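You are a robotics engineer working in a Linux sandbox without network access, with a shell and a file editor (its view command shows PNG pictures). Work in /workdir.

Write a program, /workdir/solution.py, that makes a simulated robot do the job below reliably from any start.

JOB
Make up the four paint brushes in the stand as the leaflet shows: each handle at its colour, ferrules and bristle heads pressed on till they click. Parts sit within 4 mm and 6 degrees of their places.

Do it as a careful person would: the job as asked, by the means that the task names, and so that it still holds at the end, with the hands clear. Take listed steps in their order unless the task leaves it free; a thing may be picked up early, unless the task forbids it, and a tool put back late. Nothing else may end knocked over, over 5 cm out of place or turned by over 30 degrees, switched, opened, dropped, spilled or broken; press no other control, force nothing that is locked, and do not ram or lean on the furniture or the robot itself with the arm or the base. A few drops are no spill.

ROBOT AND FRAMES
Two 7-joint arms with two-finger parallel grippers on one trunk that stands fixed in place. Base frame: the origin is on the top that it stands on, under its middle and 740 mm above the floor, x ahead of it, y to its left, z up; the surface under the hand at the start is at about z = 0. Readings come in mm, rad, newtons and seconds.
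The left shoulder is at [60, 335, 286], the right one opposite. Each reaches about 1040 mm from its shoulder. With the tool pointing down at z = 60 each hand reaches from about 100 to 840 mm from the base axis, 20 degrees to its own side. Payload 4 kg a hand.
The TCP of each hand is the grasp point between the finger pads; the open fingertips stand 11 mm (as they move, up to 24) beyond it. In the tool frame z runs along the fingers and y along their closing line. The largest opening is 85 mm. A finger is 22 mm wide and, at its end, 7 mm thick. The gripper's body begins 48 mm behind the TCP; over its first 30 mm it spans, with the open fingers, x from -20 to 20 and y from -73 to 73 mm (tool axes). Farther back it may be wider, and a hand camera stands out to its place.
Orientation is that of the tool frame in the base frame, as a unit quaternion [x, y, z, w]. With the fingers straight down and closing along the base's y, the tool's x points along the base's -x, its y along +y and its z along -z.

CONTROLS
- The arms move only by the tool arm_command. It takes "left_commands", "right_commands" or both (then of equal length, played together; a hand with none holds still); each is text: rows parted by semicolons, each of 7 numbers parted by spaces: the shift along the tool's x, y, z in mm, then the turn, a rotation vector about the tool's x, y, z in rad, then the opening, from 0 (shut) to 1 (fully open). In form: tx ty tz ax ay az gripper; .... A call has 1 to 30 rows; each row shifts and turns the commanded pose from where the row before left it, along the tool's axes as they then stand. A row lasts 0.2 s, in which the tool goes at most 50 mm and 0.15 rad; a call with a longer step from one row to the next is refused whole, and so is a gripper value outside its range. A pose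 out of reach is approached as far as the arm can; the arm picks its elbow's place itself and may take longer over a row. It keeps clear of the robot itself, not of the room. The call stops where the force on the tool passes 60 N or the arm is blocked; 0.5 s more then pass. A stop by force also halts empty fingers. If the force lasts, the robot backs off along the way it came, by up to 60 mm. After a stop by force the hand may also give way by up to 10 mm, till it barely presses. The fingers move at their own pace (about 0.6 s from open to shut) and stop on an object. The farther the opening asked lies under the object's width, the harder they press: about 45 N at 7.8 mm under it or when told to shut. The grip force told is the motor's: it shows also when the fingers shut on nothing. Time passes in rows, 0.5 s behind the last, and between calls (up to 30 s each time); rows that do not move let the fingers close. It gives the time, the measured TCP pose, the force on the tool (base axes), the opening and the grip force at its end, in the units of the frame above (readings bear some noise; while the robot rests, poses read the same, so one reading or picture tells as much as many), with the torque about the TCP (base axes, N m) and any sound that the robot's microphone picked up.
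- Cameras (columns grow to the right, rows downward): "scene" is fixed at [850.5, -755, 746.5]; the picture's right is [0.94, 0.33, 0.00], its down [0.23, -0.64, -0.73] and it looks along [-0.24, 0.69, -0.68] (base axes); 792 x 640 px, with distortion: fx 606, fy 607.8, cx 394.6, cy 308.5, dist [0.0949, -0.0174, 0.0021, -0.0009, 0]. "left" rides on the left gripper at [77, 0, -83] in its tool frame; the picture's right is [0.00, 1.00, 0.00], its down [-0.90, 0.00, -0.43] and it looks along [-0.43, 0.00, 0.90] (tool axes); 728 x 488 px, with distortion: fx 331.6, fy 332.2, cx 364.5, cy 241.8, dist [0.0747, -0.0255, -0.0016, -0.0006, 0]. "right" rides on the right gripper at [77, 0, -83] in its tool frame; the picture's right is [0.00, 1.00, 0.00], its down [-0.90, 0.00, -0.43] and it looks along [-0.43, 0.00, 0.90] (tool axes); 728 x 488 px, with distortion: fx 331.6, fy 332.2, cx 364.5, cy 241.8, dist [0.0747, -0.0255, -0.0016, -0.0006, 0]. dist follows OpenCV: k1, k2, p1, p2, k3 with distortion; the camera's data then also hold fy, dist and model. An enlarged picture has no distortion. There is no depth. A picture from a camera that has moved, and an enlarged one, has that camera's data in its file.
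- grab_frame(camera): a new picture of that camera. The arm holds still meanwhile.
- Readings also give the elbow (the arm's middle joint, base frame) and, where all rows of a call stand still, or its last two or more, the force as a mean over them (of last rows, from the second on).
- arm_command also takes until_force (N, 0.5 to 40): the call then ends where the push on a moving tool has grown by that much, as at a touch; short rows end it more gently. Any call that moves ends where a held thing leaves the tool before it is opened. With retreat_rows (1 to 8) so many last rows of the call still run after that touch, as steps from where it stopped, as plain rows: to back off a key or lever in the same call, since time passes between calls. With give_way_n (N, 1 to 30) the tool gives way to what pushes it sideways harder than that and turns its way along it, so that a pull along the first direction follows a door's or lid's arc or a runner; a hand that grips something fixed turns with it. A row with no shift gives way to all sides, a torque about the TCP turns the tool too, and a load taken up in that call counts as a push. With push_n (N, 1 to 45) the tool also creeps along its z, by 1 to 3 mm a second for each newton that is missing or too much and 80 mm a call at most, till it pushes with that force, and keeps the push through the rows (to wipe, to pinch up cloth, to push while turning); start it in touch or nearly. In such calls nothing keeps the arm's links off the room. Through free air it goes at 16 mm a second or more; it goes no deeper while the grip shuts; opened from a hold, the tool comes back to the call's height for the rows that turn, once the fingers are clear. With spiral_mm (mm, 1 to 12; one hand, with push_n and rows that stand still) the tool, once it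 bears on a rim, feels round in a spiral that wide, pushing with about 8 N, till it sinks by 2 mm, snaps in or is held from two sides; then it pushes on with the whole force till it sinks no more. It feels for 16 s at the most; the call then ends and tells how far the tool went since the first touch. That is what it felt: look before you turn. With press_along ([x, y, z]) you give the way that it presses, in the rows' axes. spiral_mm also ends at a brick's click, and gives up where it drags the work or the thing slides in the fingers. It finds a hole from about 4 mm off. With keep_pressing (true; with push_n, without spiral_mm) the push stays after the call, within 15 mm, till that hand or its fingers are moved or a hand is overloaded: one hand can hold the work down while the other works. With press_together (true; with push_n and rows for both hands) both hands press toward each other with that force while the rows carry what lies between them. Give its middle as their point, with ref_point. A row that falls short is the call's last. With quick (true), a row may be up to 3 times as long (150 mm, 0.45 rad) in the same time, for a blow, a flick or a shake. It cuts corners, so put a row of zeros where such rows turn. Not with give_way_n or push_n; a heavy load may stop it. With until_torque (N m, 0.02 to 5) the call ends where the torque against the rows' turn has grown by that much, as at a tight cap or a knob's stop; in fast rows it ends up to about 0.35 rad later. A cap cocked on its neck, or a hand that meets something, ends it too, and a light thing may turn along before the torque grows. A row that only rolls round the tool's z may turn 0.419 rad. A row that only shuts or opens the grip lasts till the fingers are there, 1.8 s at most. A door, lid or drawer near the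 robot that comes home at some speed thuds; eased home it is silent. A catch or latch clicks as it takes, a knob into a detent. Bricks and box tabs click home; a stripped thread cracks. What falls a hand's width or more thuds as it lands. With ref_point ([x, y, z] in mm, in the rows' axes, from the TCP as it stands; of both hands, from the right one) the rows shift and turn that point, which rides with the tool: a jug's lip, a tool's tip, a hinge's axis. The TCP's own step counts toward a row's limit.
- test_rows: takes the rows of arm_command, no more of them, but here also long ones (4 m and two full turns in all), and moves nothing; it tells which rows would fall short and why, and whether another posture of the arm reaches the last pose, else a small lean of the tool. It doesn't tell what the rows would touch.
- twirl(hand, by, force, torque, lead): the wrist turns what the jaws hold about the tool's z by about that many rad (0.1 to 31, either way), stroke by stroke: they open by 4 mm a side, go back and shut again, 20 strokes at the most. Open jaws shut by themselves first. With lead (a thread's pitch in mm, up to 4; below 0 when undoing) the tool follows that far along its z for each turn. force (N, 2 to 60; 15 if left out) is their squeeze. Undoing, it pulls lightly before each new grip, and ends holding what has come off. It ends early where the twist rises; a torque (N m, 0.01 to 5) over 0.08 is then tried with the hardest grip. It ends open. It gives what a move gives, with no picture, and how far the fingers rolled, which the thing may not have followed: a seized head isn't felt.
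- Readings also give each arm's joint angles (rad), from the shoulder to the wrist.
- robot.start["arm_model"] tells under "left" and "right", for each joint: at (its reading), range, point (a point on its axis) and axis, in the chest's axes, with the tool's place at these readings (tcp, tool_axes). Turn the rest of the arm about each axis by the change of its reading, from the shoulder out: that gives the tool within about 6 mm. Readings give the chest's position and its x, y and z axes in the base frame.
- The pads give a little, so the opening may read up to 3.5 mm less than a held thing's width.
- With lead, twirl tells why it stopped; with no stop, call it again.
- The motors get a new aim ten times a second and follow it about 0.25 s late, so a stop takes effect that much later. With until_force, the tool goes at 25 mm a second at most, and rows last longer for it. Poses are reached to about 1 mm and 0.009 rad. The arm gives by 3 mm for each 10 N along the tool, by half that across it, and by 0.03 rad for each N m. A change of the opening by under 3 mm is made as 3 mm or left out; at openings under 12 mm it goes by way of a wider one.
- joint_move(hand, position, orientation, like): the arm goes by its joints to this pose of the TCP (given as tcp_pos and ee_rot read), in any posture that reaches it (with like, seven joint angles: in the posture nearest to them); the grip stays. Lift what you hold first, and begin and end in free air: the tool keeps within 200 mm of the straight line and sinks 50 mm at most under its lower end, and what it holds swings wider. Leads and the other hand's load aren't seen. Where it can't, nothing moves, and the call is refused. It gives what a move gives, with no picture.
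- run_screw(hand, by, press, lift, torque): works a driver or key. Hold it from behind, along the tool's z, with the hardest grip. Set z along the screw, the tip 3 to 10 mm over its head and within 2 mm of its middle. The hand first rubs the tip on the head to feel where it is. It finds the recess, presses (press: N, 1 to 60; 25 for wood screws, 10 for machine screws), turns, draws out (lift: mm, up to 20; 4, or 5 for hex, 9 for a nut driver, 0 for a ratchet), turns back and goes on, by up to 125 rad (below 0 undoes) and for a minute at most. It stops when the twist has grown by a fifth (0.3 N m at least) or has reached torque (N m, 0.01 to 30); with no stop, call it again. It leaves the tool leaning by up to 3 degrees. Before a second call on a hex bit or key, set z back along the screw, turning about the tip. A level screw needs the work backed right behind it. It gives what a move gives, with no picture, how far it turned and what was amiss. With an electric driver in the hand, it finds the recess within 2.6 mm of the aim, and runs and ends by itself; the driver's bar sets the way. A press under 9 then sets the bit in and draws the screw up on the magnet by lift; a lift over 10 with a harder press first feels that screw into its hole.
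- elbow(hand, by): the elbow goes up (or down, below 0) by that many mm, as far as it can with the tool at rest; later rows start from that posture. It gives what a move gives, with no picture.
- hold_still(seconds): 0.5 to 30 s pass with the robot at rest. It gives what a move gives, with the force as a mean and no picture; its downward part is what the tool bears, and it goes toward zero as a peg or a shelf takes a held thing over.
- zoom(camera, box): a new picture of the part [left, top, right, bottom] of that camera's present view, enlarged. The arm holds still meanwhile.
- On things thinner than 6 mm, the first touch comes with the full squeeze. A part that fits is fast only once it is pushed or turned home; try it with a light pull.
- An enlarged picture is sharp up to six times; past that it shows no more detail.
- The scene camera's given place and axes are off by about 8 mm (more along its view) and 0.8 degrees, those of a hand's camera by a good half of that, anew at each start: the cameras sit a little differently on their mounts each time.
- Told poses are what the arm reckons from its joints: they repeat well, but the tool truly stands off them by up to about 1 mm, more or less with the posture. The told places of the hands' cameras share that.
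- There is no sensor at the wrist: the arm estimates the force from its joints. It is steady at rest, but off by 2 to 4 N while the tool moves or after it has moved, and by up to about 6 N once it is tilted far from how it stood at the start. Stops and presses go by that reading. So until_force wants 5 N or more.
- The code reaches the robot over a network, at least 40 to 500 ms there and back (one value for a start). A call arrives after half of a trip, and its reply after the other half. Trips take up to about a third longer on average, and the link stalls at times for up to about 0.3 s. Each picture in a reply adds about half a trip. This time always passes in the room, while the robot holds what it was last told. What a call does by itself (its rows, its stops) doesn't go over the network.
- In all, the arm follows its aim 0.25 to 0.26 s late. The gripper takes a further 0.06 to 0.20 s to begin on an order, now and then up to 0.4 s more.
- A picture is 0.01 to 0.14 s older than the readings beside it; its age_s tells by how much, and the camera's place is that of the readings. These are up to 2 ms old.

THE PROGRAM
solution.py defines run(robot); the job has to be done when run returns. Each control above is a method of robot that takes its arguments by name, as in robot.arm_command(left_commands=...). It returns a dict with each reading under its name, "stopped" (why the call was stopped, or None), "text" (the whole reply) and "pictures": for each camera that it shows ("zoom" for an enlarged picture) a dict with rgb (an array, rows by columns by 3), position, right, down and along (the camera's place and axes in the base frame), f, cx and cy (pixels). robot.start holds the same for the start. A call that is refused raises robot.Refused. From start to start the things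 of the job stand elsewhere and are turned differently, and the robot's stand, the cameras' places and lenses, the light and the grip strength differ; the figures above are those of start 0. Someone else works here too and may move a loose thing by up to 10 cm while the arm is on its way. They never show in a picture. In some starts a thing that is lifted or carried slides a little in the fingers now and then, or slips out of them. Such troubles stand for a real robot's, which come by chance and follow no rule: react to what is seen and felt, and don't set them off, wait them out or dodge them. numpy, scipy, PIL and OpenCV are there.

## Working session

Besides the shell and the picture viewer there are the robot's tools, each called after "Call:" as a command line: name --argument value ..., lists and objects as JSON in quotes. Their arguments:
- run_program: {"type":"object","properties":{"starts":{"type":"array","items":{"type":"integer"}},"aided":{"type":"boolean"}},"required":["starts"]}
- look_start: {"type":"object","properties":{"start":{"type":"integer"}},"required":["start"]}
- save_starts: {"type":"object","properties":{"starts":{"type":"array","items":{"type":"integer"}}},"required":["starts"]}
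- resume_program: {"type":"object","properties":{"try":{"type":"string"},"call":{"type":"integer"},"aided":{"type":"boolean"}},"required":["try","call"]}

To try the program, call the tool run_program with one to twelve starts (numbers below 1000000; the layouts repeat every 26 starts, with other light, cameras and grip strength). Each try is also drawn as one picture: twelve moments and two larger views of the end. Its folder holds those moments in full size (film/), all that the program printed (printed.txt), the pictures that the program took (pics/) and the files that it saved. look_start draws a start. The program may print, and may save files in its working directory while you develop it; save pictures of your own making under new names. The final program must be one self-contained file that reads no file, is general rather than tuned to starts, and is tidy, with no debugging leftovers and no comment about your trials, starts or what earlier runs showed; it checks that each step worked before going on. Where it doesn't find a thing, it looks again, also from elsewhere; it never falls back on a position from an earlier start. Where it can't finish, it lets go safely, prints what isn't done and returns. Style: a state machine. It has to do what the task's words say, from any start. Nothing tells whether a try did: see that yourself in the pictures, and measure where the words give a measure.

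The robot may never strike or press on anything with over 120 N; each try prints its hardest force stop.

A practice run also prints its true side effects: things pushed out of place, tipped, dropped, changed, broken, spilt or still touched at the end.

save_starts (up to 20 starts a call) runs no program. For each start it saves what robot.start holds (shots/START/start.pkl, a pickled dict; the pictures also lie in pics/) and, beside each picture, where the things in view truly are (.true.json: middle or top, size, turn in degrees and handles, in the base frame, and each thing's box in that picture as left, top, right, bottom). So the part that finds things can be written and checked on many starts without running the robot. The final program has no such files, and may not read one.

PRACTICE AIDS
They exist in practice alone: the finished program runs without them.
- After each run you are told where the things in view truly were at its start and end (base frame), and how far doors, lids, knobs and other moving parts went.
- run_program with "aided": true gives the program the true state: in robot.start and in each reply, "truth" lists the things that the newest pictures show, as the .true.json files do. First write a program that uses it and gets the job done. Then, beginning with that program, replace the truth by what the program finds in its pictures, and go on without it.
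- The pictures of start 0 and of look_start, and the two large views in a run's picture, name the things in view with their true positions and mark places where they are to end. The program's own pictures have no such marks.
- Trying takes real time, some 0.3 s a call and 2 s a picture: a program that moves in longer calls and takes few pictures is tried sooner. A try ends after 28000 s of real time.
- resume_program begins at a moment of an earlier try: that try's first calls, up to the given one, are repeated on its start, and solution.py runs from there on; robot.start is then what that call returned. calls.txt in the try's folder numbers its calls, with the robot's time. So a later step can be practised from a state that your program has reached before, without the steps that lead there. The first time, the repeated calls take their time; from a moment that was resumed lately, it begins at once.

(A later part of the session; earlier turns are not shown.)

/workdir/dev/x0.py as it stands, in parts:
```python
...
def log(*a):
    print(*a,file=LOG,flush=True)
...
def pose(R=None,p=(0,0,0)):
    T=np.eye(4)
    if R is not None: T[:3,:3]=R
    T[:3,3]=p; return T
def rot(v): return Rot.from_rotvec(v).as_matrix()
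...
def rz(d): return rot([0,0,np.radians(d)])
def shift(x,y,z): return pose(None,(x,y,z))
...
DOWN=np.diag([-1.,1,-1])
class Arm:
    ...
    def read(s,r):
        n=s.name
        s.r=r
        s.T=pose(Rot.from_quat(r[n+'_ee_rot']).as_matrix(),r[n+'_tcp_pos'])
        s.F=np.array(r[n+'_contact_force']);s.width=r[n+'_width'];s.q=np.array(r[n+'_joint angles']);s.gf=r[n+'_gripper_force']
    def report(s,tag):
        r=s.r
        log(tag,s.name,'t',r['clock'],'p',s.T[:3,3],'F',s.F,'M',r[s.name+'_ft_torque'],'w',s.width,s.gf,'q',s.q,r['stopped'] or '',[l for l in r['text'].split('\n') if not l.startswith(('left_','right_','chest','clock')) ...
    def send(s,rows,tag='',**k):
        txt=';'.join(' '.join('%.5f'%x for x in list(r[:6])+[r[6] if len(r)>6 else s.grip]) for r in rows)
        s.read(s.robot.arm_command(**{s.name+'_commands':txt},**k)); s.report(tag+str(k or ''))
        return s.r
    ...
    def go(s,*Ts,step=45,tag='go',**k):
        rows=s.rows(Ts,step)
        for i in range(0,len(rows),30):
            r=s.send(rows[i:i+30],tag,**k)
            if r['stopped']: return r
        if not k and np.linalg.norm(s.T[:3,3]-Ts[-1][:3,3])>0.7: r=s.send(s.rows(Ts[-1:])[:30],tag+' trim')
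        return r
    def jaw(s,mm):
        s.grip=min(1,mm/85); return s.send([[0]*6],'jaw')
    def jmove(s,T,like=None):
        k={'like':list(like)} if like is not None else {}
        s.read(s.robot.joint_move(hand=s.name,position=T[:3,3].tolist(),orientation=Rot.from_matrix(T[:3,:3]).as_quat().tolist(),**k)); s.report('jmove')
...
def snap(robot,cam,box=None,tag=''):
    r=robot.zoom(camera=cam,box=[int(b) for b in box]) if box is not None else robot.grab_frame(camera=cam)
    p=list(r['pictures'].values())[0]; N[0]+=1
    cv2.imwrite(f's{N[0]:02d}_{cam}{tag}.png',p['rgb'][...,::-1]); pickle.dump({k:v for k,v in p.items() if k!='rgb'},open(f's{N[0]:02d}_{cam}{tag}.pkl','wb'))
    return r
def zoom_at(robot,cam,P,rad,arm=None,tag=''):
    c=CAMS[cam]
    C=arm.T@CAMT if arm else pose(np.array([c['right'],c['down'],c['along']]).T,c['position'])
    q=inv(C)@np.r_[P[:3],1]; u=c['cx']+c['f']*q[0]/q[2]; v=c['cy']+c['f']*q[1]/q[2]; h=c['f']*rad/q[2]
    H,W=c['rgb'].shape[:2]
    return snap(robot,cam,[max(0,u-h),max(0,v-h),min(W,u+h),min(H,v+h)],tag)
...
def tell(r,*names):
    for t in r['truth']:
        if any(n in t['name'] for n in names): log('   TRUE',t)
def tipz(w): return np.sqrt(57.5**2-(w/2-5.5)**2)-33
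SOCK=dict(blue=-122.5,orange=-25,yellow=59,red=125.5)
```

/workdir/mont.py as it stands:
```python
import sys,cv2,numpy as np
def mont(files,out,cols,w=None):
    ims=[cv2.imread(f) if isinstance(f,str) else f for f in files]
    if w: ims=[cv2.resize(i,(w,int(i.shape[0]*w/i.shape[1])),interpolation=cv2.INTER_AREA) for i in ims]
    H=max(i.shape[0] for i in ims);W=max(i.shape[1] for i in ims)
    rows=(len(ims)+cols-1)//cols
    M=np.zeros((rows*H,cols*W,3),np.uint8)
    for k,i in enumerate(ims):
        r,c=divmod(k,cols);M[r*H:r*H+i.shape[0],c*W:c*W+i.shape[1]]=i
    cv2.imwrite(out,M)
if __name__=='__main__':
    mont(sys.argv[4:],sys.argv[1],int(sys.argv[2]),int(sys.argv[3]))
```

```bash
cd /workdir; cat >> dev/x0.py <<'E'
class Chain:
    def __init__(s,model,chest):
        T=np.eye(4);s.P=[];s.A=[]
        for p,a,q in zip(model['point'],model['axis'],model['at']):
            p=np.array(p);a=np.array(a)/np.linalg.norm(a)
            W=chest@T
            s.P.append(W[:3,:3]@p+W[:3,3]);s.A.append(W[:3,:3]@a)
            R=rot(-a*q);T=T@pose(R,p-R@p)
        s.T0=chest@T@pose(np.array(model['tool_axes']).T,model['tcp'])
        s.sign=np.sign([a[1]+a[2] for a in s.A]);s.lim=np.array(model['range'])
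        s.S=np.r_[s.P[0][:2],s.P[1][2]];s.l1=s.P[3][2]-s.P[1][2];s.l2=s.P[5][2]-s.P[3][2];s.l3=s.T0[2,3]-s.P[5][2]
    def fk(s,q):
        T=np.eye(4)
        for p,a,x in zip(s.P,s.A,q):
            R=rot(a*x);T=T@pose(R,p-R@p)
        return T@s.T0
    def ik(s,T,psi,flip):
        w=T[:3,3]-s.l3*T[:3,2]-s.S;d=np.linalg.norm(w)
        c=(d*d-s.l1**2-s.l2**2)/(2*s.l1*s.l2)
        if abs(c)>=1: return None
        q4=np.arccos(c);n=w/d;up=np.array([0,0,1.])-n*n[2];up/=np.linalg.norm(up)
        e=up*np.cos(psi)+np.cross(n,up)*np.sin(psi)
        a=np.arctan2(s.l2*np.sin(q4),s.l1+s.l2*c)
        z=n*np.cos(a)+e*np.sin(a);y=np.cross(e,n);R3=np.array([np.cross(y,z),y,z]).T
        def zyz(R,f):
            return np.array([np.arctan2(f*R[1,2],f*R[0,2]),f*np.arccos(np.clip(R[2,2],-1,1)),np.arctan2(f*R[2,1],-f*R[2,0])])
        sh=min((zyz(R3,f) for f in(1,-1)),key=lambda v:abs(v[0])+abs(v[2]))
        wr=zyz((R3@rot([0,q4,0])).T@T[:3,:3]@s.T0[:3,:3].T,flip)
        return np.r_[sh,q4,wr]*s.sign
    def best(s,T,q0,side):
        b=None
        for psi in np.radians(np.arange(-60,61,10)):
            for f in(1,-1):
                q=s.ik(T,psi,f)
                if q is None: continue
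                m=np.minimum(q-s.lim[:,0],s.lim[:,1]-q).min()
                if m<0.03: continue
                c=2*abs(psi)+0.15*np.abs(q-q0).sum()+3*max(0,0.4-m)+0.5*max(0,abs(q[4])-1.6)
                if b is None or c<b[0]: b=(c,q)
        return b[1]
_setup=setup
def setup(robot):
    L,R,B=_setup(robot)
    m=pickle.load(open('/workdir/shots/0/start.pkl','rb'))['arm_model']
    for A in(L,R): A.chain=Chain(m[A.name],shift(0,0,286))
    return L,R,B
def travel(A,T):
    q=A.chain.best(T,A.q,0);log('   like',q);A.jmove(T,q)
def frame(z,y,p=(0,0,0)):
    z=np.array(z,float);y=np.array(y,float);z/=np.linalg.norm(z);y/=np.linalg.norm(y)
    return pose(np.array([np.cross(y,z),y,z]).T,p)
E
sed -i 's/        if not k and np.linalg.norm(s.T\[:3,3\]-Ts\[-1\]\[:3,3\])>0.7: r=s.send(s.rows(Ts\[-1:\])\[:30\],tag+. trim.)/        if not k and np.linalg.norm(s.T[:3,3]-Ts[-1][:3,3])>0.7: r=s.send(s.rows(Ts[-1:])[:27]+[[0]*6]*3,tag+" trim")/; s/        rows=s.rows(Ts,step)/        rows=s.rows(Ts,step)+([] if k else [[0]*6]*3)/' dev/x0.py
sed -i "s/log('   TRUE',t)/log('   TRUE',*t.values())/" dev/x0.py
cat dev/x0.py - > solution.py <<'E'
def run(robot):
    L,R,B=setup(robot)
    P=B@frame([-1,0,0],[0,0,1],(80.5,255,17))
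    GA=frame([0,-1,0],[-1,0,0],(0,-6,38))@shift(0,0,-tipz(26))
    log(GA)
    GB=frame([0,0,-1],[0,1,0],(0,0,137))@shift(0,0,-tipz(17))
    L.jaw(45)
    travel(L,shift(0,0,120)@P@GA)
    L.go(shift(0,0,20)@P@GA);L.go(P@GA,until_force=10)
    tell(L.jaw(0),'yellow')
    tell(L.go(shift(0,0,150)@P@GA),'yellow')
    H=frame([0,-1,1],[0,1,1],(600,70,170))
    travel(L,H@GA)
    R.jaw(40)
    travel(R,H@GB@shift(0,0,-70))
    tell(snap(robot,'right'),'yellow');snap(robot,'left')
    R.go(H@GB,until_force=10)
    tell(R.jaw(0),'yellow')
    zoom_at(robot,'scene',H@[0,30,120,1],160)
    tell(L.jaw(50),'yellow')
    L.go(H@GA@shift(0,0,-70))
    travel(L,pose(DOWN,(480,330,330)))
    S=B@pose(rz(90),(0,59,80))
    if (S@GB)[0,1]*R.T[0,1]<0: S=S@pose(rz(180))
    travel(R,shift(0,0,40)@S@GB)
    R.go(S@GB)
    tell(snap(robot,'right',tag='hover'),'yellow')
    zoom_at(robot,'scene',B@[0,59,150,1],120)
    tell(R.go(shift(0,0,-75)@S@GB,until_force=10),'yellow')
    snap(robot,'right',tag='in')
    tell(R.send([[0]*6]*8,push_n=30),'yellow')
    tell(R.jaw(40),'yellow')
    tell(R.go(R.T@shift(0,0,-60)),'yellow')
    tell(zoom_at(robot,'scene',B@[0,59,120,1],100),'yellow')
E
```

```text
(no output)
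```

Call:
run_program --starts '[1]' --aided true

```text
start 1: the program ran to its end; ended at 59 s after 29 calls; force stops 0; side effects: none; picture: runs/007_start1/film.png
truly, at the start (base frame, mm): blue brush handle middle [532.0, -325.0, 17.0], turned 90.0 degrees; orange brush handle middle [532.0, -220.0, 17.0], turned 90.0 degrees; yellow brush handle middle [532.0, 290.0, 17.0], turned 90.0 degrees; red brush handle middle [532.0, 380.0, 17.0], turned 90.0 degrees; double tin ferrule middle [693.0, -365.0, 18.0], turned 10.0 degrees; twin bristle head middle [729.0, 93.0, 15.0], turned 164.0 degrees; twin bristle head middle [624.0, 208.0, 15.0], turned -120.0 degrees; wide tin ferrule middle [662.0, -195.0, 18.0], turned -119.0 degrees; wide bristle head middle [683.0, 226.0, 44.0], turned 90.0 degrees; medium tin ferrule middle [683.0, -120.0, 26.0], turned 90.0 degrees; medium bristle head middle [683.0, 312.0, 44.0], turned 90.0 degrees; narrow tin ferrule middle [762.0, 16.0, 13.0], turned -8.0 degrees; narrow bristle head middle [683.0, 379.0, 44.0], turned 90.0 degrees; brush leaflet middle [244.0, -22.0, 133.0], turned 74.0 degrees; brush stand middle [533.0, 35.0, 40.0], turned 90.0 degrees; brush job board middle [583.0, 35.0, 9.0], turned 90.0 degrees
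truly, at the end (base frame, mm): blue brush handle middle [532.0, -325.0, 17.0], turned 90.0 degrees; orange brush handle middle [532.0, -220.0, 17.0], turned 90.0 degrees; yellow brush handle middle [580.0, 273.0, 17.0], turned 90.0 degrees; red brush handle middle [532.0, 380.0, 17.0], turned 90.0 degrees; double tin ferrule middle [693.0, -365.0, 18.0], turned 10.0 degrees; twin bristle head middle [729.0, 93.0, 15.0], turned 164.0 degrees; twin bristle head middle [624.0, 208.0, 15.0], turned -120.0 degrees; wide tin ferrule middle [662.0, -195.0, 18.0], turned -119.0 degrees; wide bristle head middle [683.0, 226.0, 44.0], turned 90.0 degrees; medium tin ferrule middle [683.0, -120.0, 26.0], turned 90.0 degrees; medium bristle head middle [683.0, 312.0, 44.0], turned 90.0 degrees; narrow tin ferrule middle [762.0, 16.0, 13.0], turned -8.0 degrees; narrow bristle head middle [683.0, 380.0, 44.0], turned 90.0 degrees; brush stand middle [533.0, 35.0, 40.0], turned 90.0 degrees; brush job board middle [583.0, 35.0, 9.0], turned 90.0 degrees; brush leaflet middle [244.0, -22.0, 133.0], turned 74.0 degrees
```

```bash
cd /workdir; d=$(ls -d runs/* | tail -1); cat $d/log.txt; python3 mont.py m1.png 3 600 $d/s0*.png
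```

```text
[[ 0.   -1.    0.    0.  ]
 [ 0.    0.   -1.   18.01]
 [ 1.    0.    0.   38.  ]
 [ 0.    0.    0.    1.  ]]
jaw left t 1.2 p [399.7 227.3 362.9] F [0.  0.1 0.1] M [-0.06, -0.05, 0.0] w 45.2 0.1 q [-0.18  0.13 -0.55  1.56  0.07  1.47  2.78]  []
   like [-0.24  0.68 -0.54  1.48  0.38  1.08  2.76]
jmove left t 3.4 p [575.2 290.4 155. ] F [-0.6  0.6  1.7] M [0.16, -0.06, -0.21] w 45.2 0.1 q [-0.24  0.7  -0.55  1.46  0.39  1.09  2.76]  []
go left t 5.1 p [576.1 289.9  55. ] F [-0.8 -0.2 -0.6] M [0.37, -0.08, -0.06] w 45.2 0.0 q [-0.21  0.84 -0.48  1.57  0.48  0.85  2.68]  []
go{'until_force': 10} left t 6.6 p [575.8 289.5  46.3] F [-1.4  1.1  2.2] M [0.06, -0.12, -0.27] w 45.2 0.0 q [-0.21  0.85 -0.48  1.58  0.49  0.83  2.67] stopped in row 1 (left hand): the force on the tool changed by as much as was asked; the commanded pose now lies on the row's line, as far along as the tool got ["stopped in row 1 (left hand): the force on the tool changed by as much as was asked; the commanded pose now lies on the row's line, as far along as the tool got"]
jaw left t 7.7 p [576.1 288.3  48.7] F [-0.8 -2.2  4.5] M [0.05, -0.07, -0.07] w 0.0 32.3 q [-0.21  0.85 -0.48  1.57  0.48  0.84  2.67]  []
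   TRUE yellow brush handle [580.0, 273.0, 17.0] [54.0, 17.0, 163.0] 90.0 90 [8.0, 26.0]
go left t 9.7 p [575.5 291.1 182.8] F [-0.8  1.3 -0.5] M [-0.09, -0.1, -0.03] w 0.0 32.0 q [-0.26  0.68 -0.58  1.42  0.39  1.16  2.76]  []
go trim left t 11.1 p [575.6 289.6 184.7] F [-0.3  1.8 -0.9] M [-0.2, -0.01, -0.05] w 0.0 32.1 q [-0.27  0.67 -0.59  1.42  0.38  1.16  2.77]  []
   TRUE yellow brush handle [580.0, 273.0, 17.0] [54.0, 17.0, 163.0] 90.0 90 [8.0, 26.0]
   like [ 0.1   0.73  0.    1.42 -0.91  1.11  1.94]
jmove left t 15.4 p [600.4  55.5 209.5] F [ 0.1  1.7 -1.3] M [-0.05, 0.04, -0.06] w 0.0 32.5 q [ 0.08  0.73 -0.04  1.42 -0.87  1.09  1.93]  []
jaw right t 16.6 p [ 445.1 -116.8  328.6] F [ 0.1 -0.1  0.1] M [0.04, 0.01, 0.03] w 39.7 0.0 q [ 0.16  0.36 -0.5   1.4   0.17  1.43  2.48]  []
   like [ 0.03  0.6  -0.    1.24  2.33 -1.36  0.17]
jmove right t 26.3 p [600.1 -93.6 333.5] F [ 2.4  0.6 -1.2] M [0.25, 0.04, 0.48] w 39.7 0.1 q [ 0.06  0.6   0.05  1.24  2.31 -1.38  0.18]  []
   TRUE yellow brush handle [580.0, 273.0, 17.0] [54.0, 17.0, 163.0] 90.0 90 [8.0, 26.0]
go{'until_force': 10} right t 29.9 p [599.7 -43.8 284.2] F [ 2.3 -0.1  0.1] M [0.16, -0.1, 0.57] w 39.7 0.1 q [ 0.12  0.64  0.    1.31  2.3  -1.22  0.2 ]  []
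jaw right t 31.1 p [599.8 -44.2 284.4] F [ 2.1 -0.2  0. ] M [0.16, -0.11, 0.5] w 0.0 35.1 q [ 0.12  0.64  0.    1.31  2.3  -1.22  0.2 ]  []
   TRUE yellow brush handle [580.0, 273.0, 17.0] [54.0, 17.0, 163.0] 90.0 90 [8.0, 26.0]
jaw left t 32.5 p [600.1  55.7 209.5] F [ 0.7  1.1 -2. ] M [-0.11, 0.19, -0.17] w 50.5 0.1 q [ 0.08  0.73 -0.04  1.42 -0.88  1.09  1.93]  []
   TRUE yellow brush handle [580.0, 273.0, 17.0] [54.0, 17.0, 163.0] 90.0 90 [8.0, 26.0]
go left t 34.1 p [600.1 106.3 258.9] F [ 0.9  0.5 -0.7] M [0.17, 0.25, -0.13] w 50.5 0.0 q [-0.01  0.66 -0.03  1.37 -0.83  1.24  1.9 ]  []
go trim left t 35.5 p [599.6 104.7 259.1] F [ 0.8  0.9 -1.2] M [-0.02, 0.25, 0.01] w 50.5 0.1 q [-0.01  0.66 -0.03  1.38 -0.83  1.23  1.9 ]  []
   like [-0.35  0.29 -0.48  1.47  0.14  1.41  3.01]
jmove left t 39.4 p [480.3 330.4 329.9] F [-0.6  0.3  0.6] M [-0.2, 0.06, 0.09] w 50.5 0.1 q [-0.35  0.3  -0.48  1.46  0.14  1.41  3.01]  []
   like [ 0.73  0.87 -0.    0.58 -0.    1.68  0.84]
jmove right t 49.0 p [532.9  94.2 281.2] F [ 0.4 -0.2  0.1] M [0.1, 0.07, 0.19] w 0.0 35.3 q [ 0.72  0.88 -0.05  0.58  0.04  1.68  0.82]  []
go right t 50.3 p [533.1  93.9 241.6] F [0.4 0.7 0.2] M [0.17, -0.15, 0.21] w 0.0 35.8 q [ 0.72  0.87 -0.02  0.72  0.02  1.55  0.84]  []
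   TRUE yellow brush handle [580.0, 273.0, 17.0] [54.0, 17.0, 163.0] 90.0 90 [8.0, 26.0]
go{'until_force': 10} right t 54.1 p [532.3  93.9 166.4] F [-0.3 -1.1  0.4] M [0.22, -0.13, 0.17] w 0.0 35.6 q [ 0.72  0.9  -0.03  0.91  0.02  1.34  0.83]  []
   TRUE yellow brush handle [580.0, 273.0, 17.0] [54.0, 17.0, 163.0] 90.0 90 [8.0, 26.0]
{'push_n': 30} right t 56.4 p [532.8  94.1 118.2] F [0.1 0.1 0.1] M [0.13, 0.08, 0.17] w 0.0 35.8 q [ 0.72  0.94 -0.03  0.98  0.03  1.23  0.83]  []
   TRUE yellow brush handle [580.0, 273.0, 17.0] [54.0, 17.0, 163.0] 90.0 90 [8.0, 26.0]
jaw right t 57.6 p [532.8  94.1 118.1] F [0.  0.  0.2] M [0.15, 0.06, 0.18] w 40.0 0.1 q [ 0.72  0.94 -0.03  0.98  0.03  1.22  0.83]  []
   TRUE yellow brush handle [580.0, 273.0, 17.0] [54.0, 17.0, 163.0] 90.0 90 [8.0, 26.0]
go right t 59.1 p [533.   94.1 178.5] F [ 1.2 -0.9  0.6] M [0.22, 0.15, 0.29] w 40.0 0.0 q [ 0.71  0.89 -0.04  0.88  0.03  1.37  0.83]  []
   TRUE yellow brush handle [580.0, 273.0, 17.0] [54.0, 17.0, 163.0] 90.0 90 [8.0, 26.0]
   TRUE yellow brush handle [580.0, 273.0, 17.0] [54.0, 17.0, 163.0] 90.0 90 [8.0, 26.0]
```

View /workdir/m1.png

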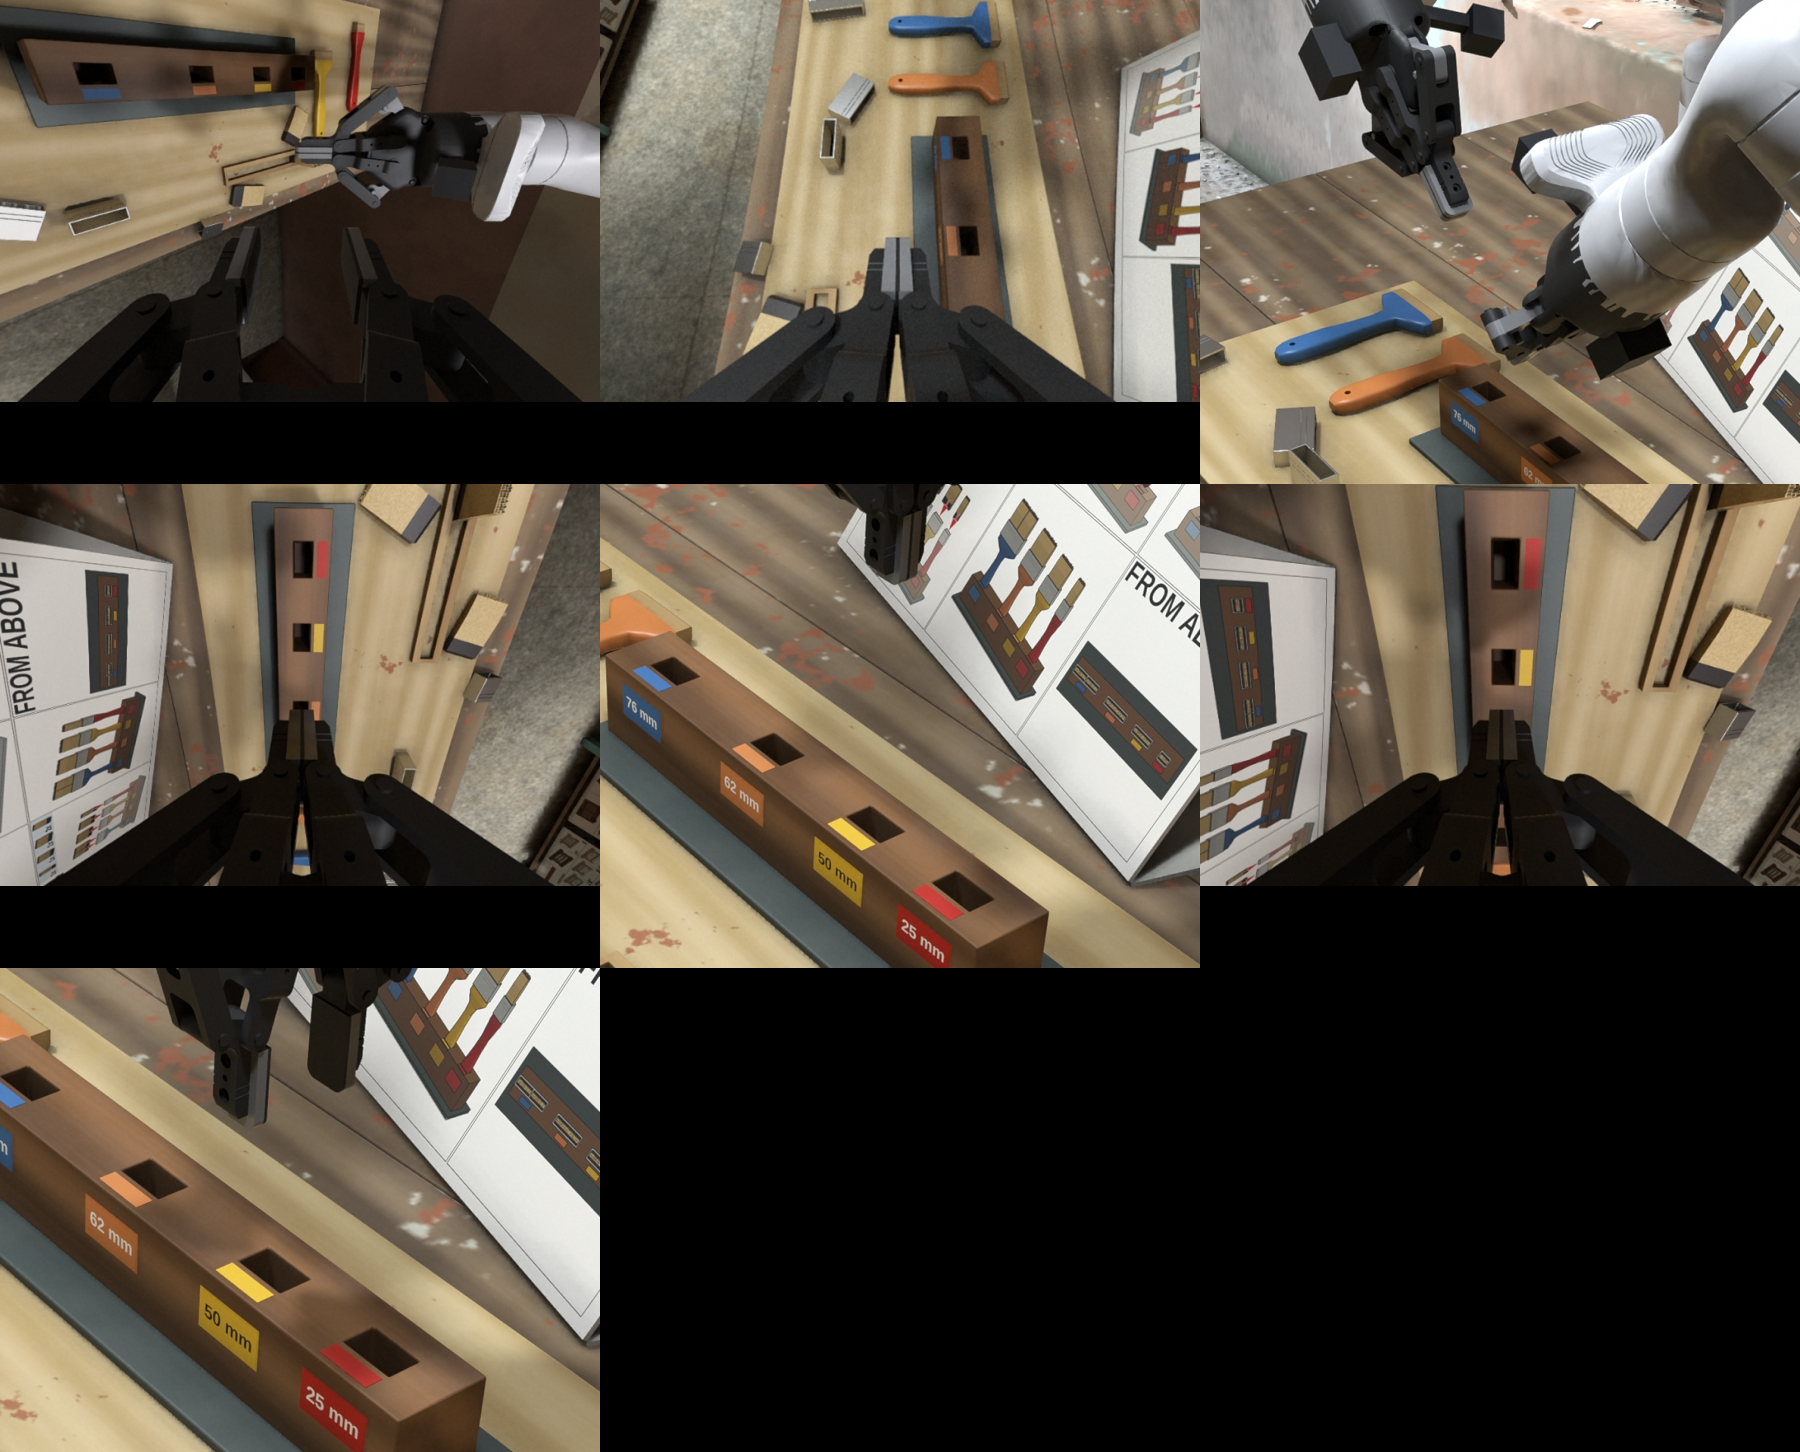

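```bash
cd /workdir; python3 - <<'E'
s=open('dev/x0.py').read()
a=s.index("        log(tag,s.name,'t'");b=s.index("    def send(")
s=s[:a]+"""        extra=[l[:150] for l in r['text'].split('\\n') if not l.startswith(('left_','right_','chest','clock')) and 'joints allow' not in l]
        if extra or not tag.startswith(('go','jmove')) or '{' in tag: log(tag,s.name[0],s.T[:3,3],'F',s.F,'M',r[s.name+'_ft_torque'],'w',s.width,s.gf,*extra)
"""+s[b:]
s=s.replace("log('   like',q);","")
s+='''
def true(robot,name,k=0):
    return [t for t in robot.grab_frame(camera='scene')['truth'] if name in t['name']][k]
'''
open('dev/x0.py','w').write(s)
E
cat dev/x0.py - > solution.py <<'E'
def handle(robot,A,C,B,col):
    sg=1 if A.name=='left' else -1
    def PP():
        t=true(robot,col);return frame([-1,0,0],[0,0,1],t['centre'])@shift(0,0,-81.5)
    GA=frame([0,-1,0],[sg,0,0],(0,-6,38))@shift(0,0,-tipz(26))
    GB=frame([0,0,-1],[0,1,0],(0,0,137))@shift(0,0,-tipz(17))
    A.jaw(45);P=PP()
    travel(A,shift(0,0,120)@P@GA)
    A.go(shift(0,0,25)@P@GA);P=PP();A.go(shift(0,0,25)@P@GA);A.go(P@GA,until_force=10)
    tell(A.jaw(0),col)
    A.go(shift(0,0,150)@P@GA)
    H=frame([0,-sg,1],[0,sg,1],(600,70*sg,200))
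    travel(A,H@GA)
    C.jaw(40)
    travel(C,H@GB@shift(0,0,-70))
    tell(C.go(H@GB,until_force=10),col)
    tell(C.jaw(0),col)
    tell(A.jaw(50),col)
    A.go(H@GA@shift(0,0,-70))
    travel(A,pose(DOWN@rz(90*sg),(480,330*sg,330)))
    S=B@pose(rz(90),(0,SOCK[col],80))
    if (S@GB)[0,1]*C.T[0,1]<0: S=S@pose(rz(180))
    travel(C,shift(40,0,40)@S@GB)
    C.go(S@GB)
    tell(C.r,col);snap(robot,C.name,tag='hover');true(robot,col)
    tell(C.go(shift(0,0,-75)@S@GB,until_force=10),col)
    tell(C.send([[0]*6]*8,push_n=30),col)
    tell(C.jaw(40),col)
    tell(C.go(C.T@shift(0,0,-60)),col)
    travel(C,pose(DOWN@rz(-90*sg),(480,-330*sg,330)))
def run(robot):
    L,R,B=setup(robot)
    handle(robot,L,R,B,'yellow')
    handle(robot,R,L,B,'blue')
    zoom_at(robot,'scene',B@[0,0,120,1],150)
E
```

```text
(no output)
```

Call:
run_program --starts '[1]' --aided true

```text
start 1: the program crashed; ended at 46 s after 19 calls; force stops 0; side effects: br handle medium is still touched; picture: runs/008_start1/film.png
truly, at the start (base frame, mm): blue brush handle middle [532.0, -325.0, 17.0], turned 90.0 degrees; orange brush handle middle [532.0, -220.0, 17.0], turned 90.0 degrees; yellow brush handle middle [532.0, 290.0, 17.0], turned 90.0 degrees; red brush handle middle [532.0, 380.0, 17.0], turned 90.0 degrees; double tin ferrule middle [693.0, -365.0, 18.0], turned 10.0 degrees; twin bristle head middle [729.0, 93.0, 15.0], turned 164.0 degrees; twin bristle head middle [624.0, 208.0, 15.0], turned -120.0 degrees; wide tin ferrule middle [662.0, -195.0, 18.0], turned -119.0 degrees; wide bristle head middle [683.0, 226.0, 44.0], turned 90.0 degrees; medium tin ferrule middle [683.0, -120.0, 26.0], turned 90.0 degrees; medium bristle head middle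 [683.0, 312.0, 44.0], turned 90.0 degrees; narrow tin ferrule middle [762.0, 16.0, 13.0], turned -8.0 degrees; narrow bristle head middle [683.0, 379.0, 44.0], turned 90.0 degrees; brush leaflet middle [244.0, -22.0, 133.0], turned 74.0 degrees; brush stand middle [533.0, 35.0, 40.0], turned 90.0 degrees; brush job board middle [583.0, 35.0, 9.0], turned 90.0 degrees
truly, at the end (base frame, mm): blue brush handle middle [532.0, -325.0, 17.0], turned 90.0 degrees; orange brush handle middle [532.0, -220.0, 17.0], turned 90.0 degrees; yellow brush handle middle [600.0, 12.0, 258.0], turned -180.0 degrees; red brush handle middle [532.0, 380.0, 17.0], turned 90.0 degrees; double tin ferrule middle [693.0, -365.0, 18.0], turned 10.0 degrees; twin bristle head middle [729.0, 93.0, 15.0], turned 164.0 degrees; twin bristle head middle [624.0, 208.0, 15.0], turned -120.0 degrees; wide tin ferrule middle [662.0, -195.0, 18.0], turned -119.0 degrees; wide bristle head middle [683.0, 226.0, 44.0], turned 90.0 degrees; medium tin ferrule middle [683.0, -120.0, 26.0], turned 90.0 degrees; medium bristle head middle [683.0, 312.0, 44.0], turned 90.0 degrees; narrow tin ferrule middle [762.0, 16.0, 13.0], turned -8.0 degrees; narrow bristle head middle [683.0, 379.0, 44.0], turned 90.0 degrees; brush stand middle [533.0, 35.0, 40.0], turned 90.0 degrees; brush job board middle [583.0, 35.0, 9.0], turned 90.0 degrees; brush leaflet middle [244.0, -22.0, 133.0], turned 74.0 degrees
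Traceback (most recent call last):
  File "solution.py", line 170, in run
    handle(robot,L,R,B,'yellow')
    ~~~~~~^^^^^^^^^^^^^^^^^^^^^^
  File "solution.py", line 160, in handle
    travel(C,shift(40,0,40)@S@GB)
    ~~~~~~^^^^^^^^^^^^^^^^^^^^^^^
  File "solution.py", line 131, in travel
    q=A.chain.best(T,A.q,0);A.jmove(T,q)
                            ~~~~~~~^^^^^
  File "solution.py", line 56, in jmove
    s.read(s.robot.joint_move(hand=s.name,position=T[:3,3].tolist(),orientation=Rot.from_matrix(T[:3,:3]).as_quat().tolist(),**k)); s.report('jmove')
           ~~~~~~~~~~~~~~~~~~^^^^^^^^^^^^^^^^^^^^^^^^^^^^^^^^^^^^^^^^^^^^^^^^^^^^^^^^^^^^^^^^^^^^^^^^^^^^^^^^^^^^^^^^^^^^^^^^^^^^
Refused: it found no way there; nothing moved
```

```bash
cd /workdir; d=$(ls -d runs/* | tail -1); cat $d/log.txt; python3 mont.py m1.png 3 600 $d/s0*.png; tail -1 $d/calls.txt
```

```text
jaw l [399.7 227.3 362.9] F [-0.1  0.  -0.1] M [-0.04, -0.05, 0.0] w 45.2 0.1
go{'until_force': 10} l [575.4 289.9  34.2] F [0.1 0.7 0.3] M [-0.08, 0.06, -0.02] w 45.2 0.1
jaw l [575.4 289.9  34.5] F [0.1 0.7 0.2] M [-0.11, 0.05, -0.03] w 26.7 44.4
   TRUE yellow brush handle [531.0, 290.0, 17.0] [54.0, 17.0, 163.0] 90.0 90 [8.0, 26.0]
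jaw r [ 445.1 -116.7  328.6] F [0.1 0.  0.1] M [0.02, 0.03, 0.05] w 39.7 0.0
go{'until_force': 10} r [599.7 -43.6 314.3] F [ 0.9 -0.8  0.5] M [0.16, -0.27, 0.51] w 39.7 0.2
   TRUE yellow brush handle [600.0, 12.0, 258.0] [54.0, 17.0, 163.0] -180.0 45 [194.0, 322.0]
jaw r [599.7 -43.7 314.4] F [ 1.1 -0.9  0.7] M [0.14, -0.2, 0.5] w 17.1 43.7
   TRUE yellow brush handle [600.0, 12.0, 258.0] [54.0, 17.0, 163.0] -180.0 45 [194.0, 322.0]
jaw l [599.8  55.6 239.5] F [ 0.5  2.9 -1.4] M [-0.23, 0.29, -0.25] w 50.5 0.0
   TRUE yellow brush handle [600.0, 12.0, 258.0] [54.0, 17.0, 163.0] -180.0 45 [194.0, 322.0]
18 45.5 s joint_move
[ WARN:0@0.007] global loadsave.cpp:275 findDecoder imread_('runs/008_start1/s0*.png'): can't open/read file: check file path/integrity
Traceback (most recent call last):
  File "/workdir/mont.py", line 12, in <module>
    mont(sys.argv[4:],sys.argv[1],int(sys.argv[2]),int(sys.argv[3]))
    ~~~~^^^^^^^^^^^^^^^^^^^^^^^^^^^^^^^^^^^^^^^^^^^^^^^^^^^^^^^^^^^^
  File "/workdir/mont.py", line 4, in mont
    if w: ims=[cv2.resize(i,(w,int(i.shape[0]*w/i.shape[1])),interpolation=cv2.INTER_AREA) for i in ims]
                                   ^^^^^^^
AttributeError: 'NoneType' object has no attribute 'shape'
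```

View /workdir/m1.png

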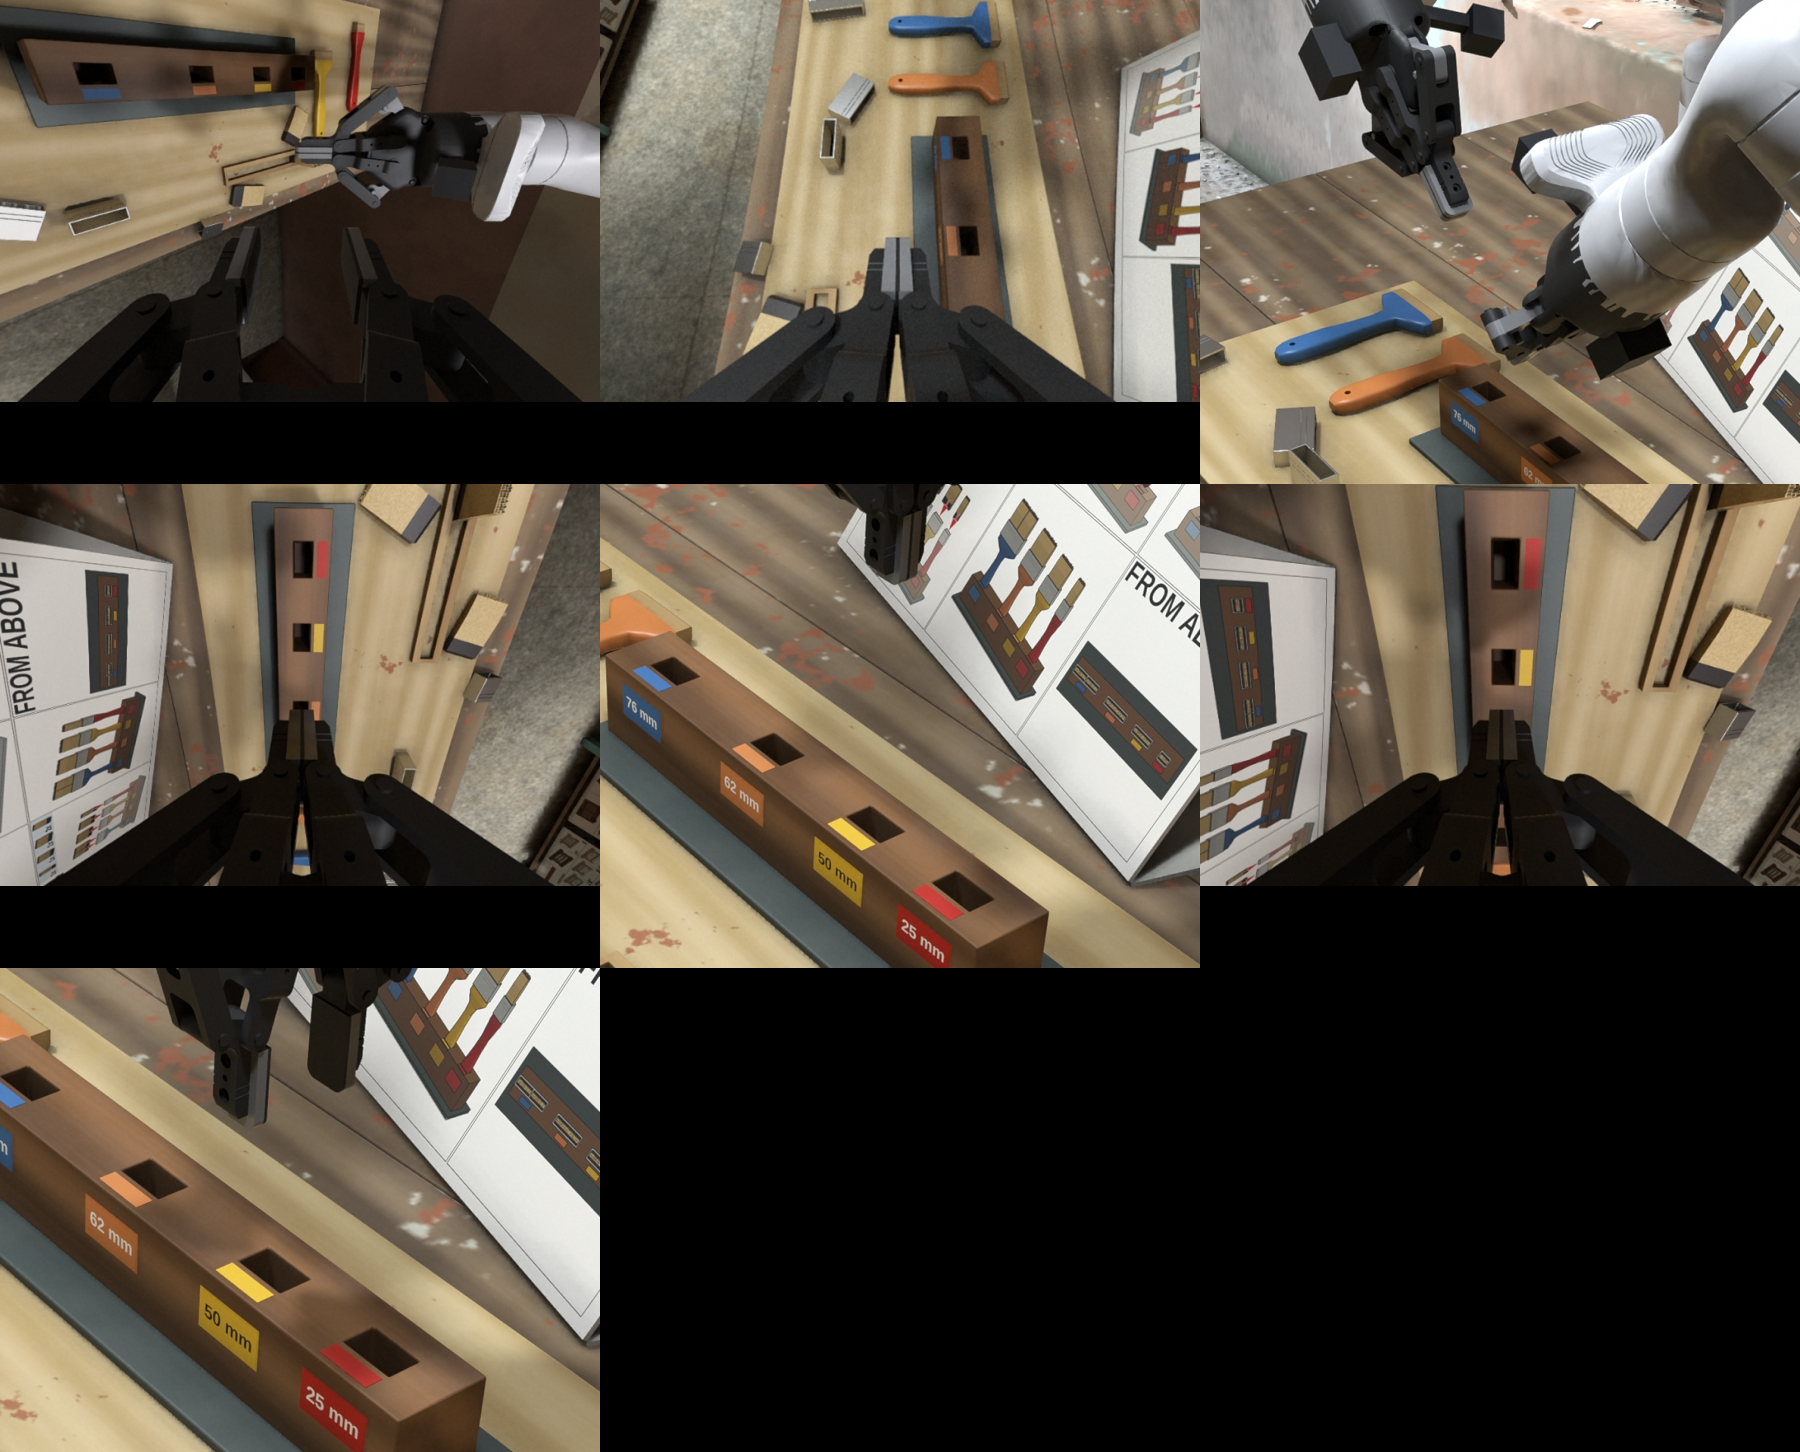

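```bash
cd /workdir; cat >> dev/x0.py <<'E'
def travel(A,T,q=None,depth=0):
    if q is None: q=A.chain.best(T,A.q,0)
    try: A.jmove(T,q)
    except A.robot.Refused as e:
        log('refused',e,A.q,q)
        if depth>2: raise
        m=(A.q+q)/2
        travel(A,A.chain.fk(m),m,depth+1);travel(A,T,q,depth+1)
E
python3 - <<'E'
s=open('solution.py').read()
open('dev/x1.py','w').write(s[s.index('def handle('):s.index('def run(')])
open('solution.py','w').write(open('dev/x0.py').read()+s[s.index('def handle('):])
E
rm m1.png
```

```text
(no output)
```

Call:
run_program --starts '[1]' --aided true

```text
start 1: the program ran to its end; ended at 162 s after 69 calls; force stops 0; side effects: none; picture: runs/009_start1/film.png
truly, at the start (base frame, mm): blue brush handle middle [532.0, -325.0, 17.0], turned 90.0 degrees; orange brush handle middle [532.0, -220.0, 17.0], turned 90.0 degrees; yellow brush handle middle [532.0, 290.0, 17.0], turned 90.0 degrees; red brush handle middle [532.0, 380.0, 17.0], turned 90.0 degrees; double tin ferrule middle [693.0, -365.0, 18.0], turned 10.0 degrees; twin bristle head middle [729.0, 93.0, 15.0], turned 164.0 degrees; twin bristle head middle [624.0, 208.0, 15.0], turned -120.0 degrees; wide tin ferrule middle [662.0, -195.0, 18.0], turned -119.0 degrees; wide bristle head middle [683.0, 226.0, 44.0], turned 90.0 degrees; medium tin ferrule middle [683.0, -120.0, 26.0], turned 90.0 degrees; medium bristle head middle [683.0, 312.0, 44.0], turned 90.0 degrees; narrow tin ferrule middle [762.0, 16.0, 13.0], turned -8.0 degrees; narrow bristle head middle [683.0, 379.0, 44.0], turned 90.0 degrees; brush leaflet middle [244.0, -22.0, 133.0], turned 74.0 degrees; brush stand middle [533.0, 35.0, 40.0], turned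 90.0 degrees; brush job board middle [583.0, 35.0, 9.0], turned 90.0 degrees
truly, at the end (base frame, mm): blue brush handle middle [533.0, -90.0, 102.0], turned 90.0 degrees; orange brush handle middle [532.0, -220.0, 17.0], turned 90.0 degrees; yellow brush handle middle [533.0, 95.0, 102.0], turned 90.0 degrees; red brush handle middle [532.0, 380.0, 17.0], turned 90.0 degrees; double tin ferrule middle [693.0, -365.0, 18.0], turned 10.0 degrees; twin bristle head middle [729.0, 93.0, 15.0], turned 164.0 degrees; twin bristle head middle [624.0, 208.0, 15.0], turned -120.0 degrees; wide tin ferrule middle [662.0, -195.0, 18.0], turned -119.0 degrees; wide bristle head middle [683.0, 226.0, 44.0], turned 90.0 degrees; medium tin ferrule middle [683.0, -120.0, 26.0], turned 90.0 degrees; medium bristle head middle [683.0, 312.0, 44.0], turned 90.0 degrees; narrow tin ferrule middle [762.0, 16.0, 13.0], turned -8.0 degrees; narrow bristle head middle [683.0, 380.0, 44.0], turned 90.0 degrees; brush stand middle [533.0, 35.0, 40.0], turned 90.0 degrees; brush job board middle [583.0, 35.0, 9.0], turned 90.0 degrees
```

```bash
cd /workdir; d=$(ls -d runs/* | tail -1); tail -n +12 $d/log.txt; python3 mont.py m1.png 3 600 $d/s0*.png; tail -1 $d/calls.txt
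```

```text
refused it found no way there; nothing moved [ 0.13  0.62  0.01  1.26  2.31 -1.27  0.14] [ 0.69  1.06  0.    0.19 -0.    1.89  0.88]
refused it found no way there; nothing moved [ 0.13  0.62  0.01  1.26  2.31 -1.27  0.14] [0.41 0.84 0.   0.72 1.16 0.31 0.51]
refused it found no way there; nothing moved [ 0.26  0.73 -0.02  0.99  1.76 -0.47  0.31] [0.41 0.84 0.   0.72 1.16 0.31 0.51]
refused it found no way there; nothing moved [ 0.4   0.84 -0.02  0.72  1.18  0.32  0.51] [ 0.69  1.06  0.    0.19 -0.    1.89  0.88]
   TRUE yellow brush handle [533.0, 93.0, 163.0] [54.0, 17.0, 163.0] 91.0 1 [81.0, 245.0]
go{'until_force': 10} r [533.2  95.2 180.1] F [1.3 1.  0.6] M [0.28, 0.06, 0.35] w 16.8 43.9 stopped in row 2 (right hand): the force on the tool changed by as much as was asked; the commanded pose now lies on the row's line, as far along as t
   TRUE yellow brush handle [533.0, 95.0, 102.0] [54.0, 17.0, 163.0] 90.0 0 [20.0, 183.0]
{'push_n': 30} r [535.   96.8 179.7] F [-2.  -1.3 29. ] M [-0.13, 0.14, 0.26] w 17.1 43.3
   TRUE yellow brush handle [534.0, 96.0, 102.0] [54.0, 17.0, 163.0] 90.0 1 [20.0, 184.0]
jaw r [534.9  96.7 179.6] F [ 0.9 -0.7 -0.9] M [0.35, 0.09, 0.18] w 39.7 0.1
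   TRUE yellow brush handle [533.0, 95.0, 102.0] [54.0, 17.0, 163.0] 90.0 0 [20.0, 183.0]
   TRUE yellow brush handle [533.0, 95.0, 102.0] [54.0, 17.0, 163.0] 90.0 0 [20.0, 183.0]
jaw r [ 480.1 -330.3  329.8] F [ 1.6  0.2 -0.3] M [0.11, 0.31, 0.15] w 44.7 0.0
go{'until_force': 10} r [ 575.7 -325.6   34.7] F [ 0.3  0.5 -0.2] M [0.08, -0.1, 0.17] w 44.7 0.1
jaw r [ 575.9 -325.5   35.1] F [ 0.2  0.6 -0.3] M [0.1, -0.09, 0.18] w 26.7 44.0
   TRUE blue brush handle [531.0, -325.0, 17.0] [80.0, 17.0, 163.0] 90.0 90 [8.0, 26.0]
jaw l [480.  330.2 329.7] F [ 0.3 -0.8 -1.3] M [0.27, 0.16, -0.23] w 40.3 0.1
go{'until_force': 10} l [599.9  43.4 312.9] F [ 1.1  1.7 -0.5] M [0.15, 0.27, -0.03] w 40.3 0.1
   TRUE blue brush handle [599.0, -12.0, 258.0] [80.0, 17.0, 163.0] 0.0 45 [194.0, 321.0]
jaw l [599.5  43.7 313.7] F [ 1.1  0.9 -1. ] M [0.1, 0.27, -0.12] w 16.8 43.4
   TRUE blue brush handle [599.0, -12.0, 258.0] [80.0, 17.0, 163.0] 0.0 45 [194.0, 322.0]
jaw r [600.3 -56.3 239. ] F [ 0.9  0.9 -0.6] M [0.16, 0.02, 0.43] w 50.5 0.0
   TRUE blue brush handle [599.0, -12.0, 258.0] [80.0, 17.0, 163.0] 0.0 45 [194.0, 322.0]
   TRUE blue brush handle [533.0, -88.0, 163.0] [80.0, 17.0, 163.0] 90.0 1 [81.0, 245.0]
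go{'until_force': 10} l [533.9 -87.8 179.9] F [-0.8  0.7  0.2] M [-0.21, 0.11, -0.02] w 16.8 44.0 stopped in row 2 (left hand): the force on the tool changed by as much as was asked; the commanded pose now lies on the row's line, as far along as th
   TRUE blue brush handle [533.0, -89.0, 102.0] [80.0, 17.0, 163.0] 90.0 0 [20.0, 183.0]
{'push_n': 30} l [535.  -90.3 179.6] F [-4.5  4.  30.1] M [0.06, 0.27, -0.08] w 17.1 43.7
   TRUE blue brush handle [534.0, -91.0, 102.0] [80.0, 17.0, 163.0] 90.0 1 [20.0, 184.0]
jaw l [534.7 -90.2 179.6] F [-0.8  0.8 -0.2] M [-0.04, 0.03, -0.06] w 39.7 0.2
   TRUE blue brush handle [533.0, -90.0, 102.0] [80.0, 17.0, 163.0] 90.0 0 [20.0, 183.0]
   TRUE blue brush handle [533.0, -90.0, 102.0] [80.0, 17.0, 163.0] 90.0 0 [20.0, 183.0]
65 161.5 s zoom
```

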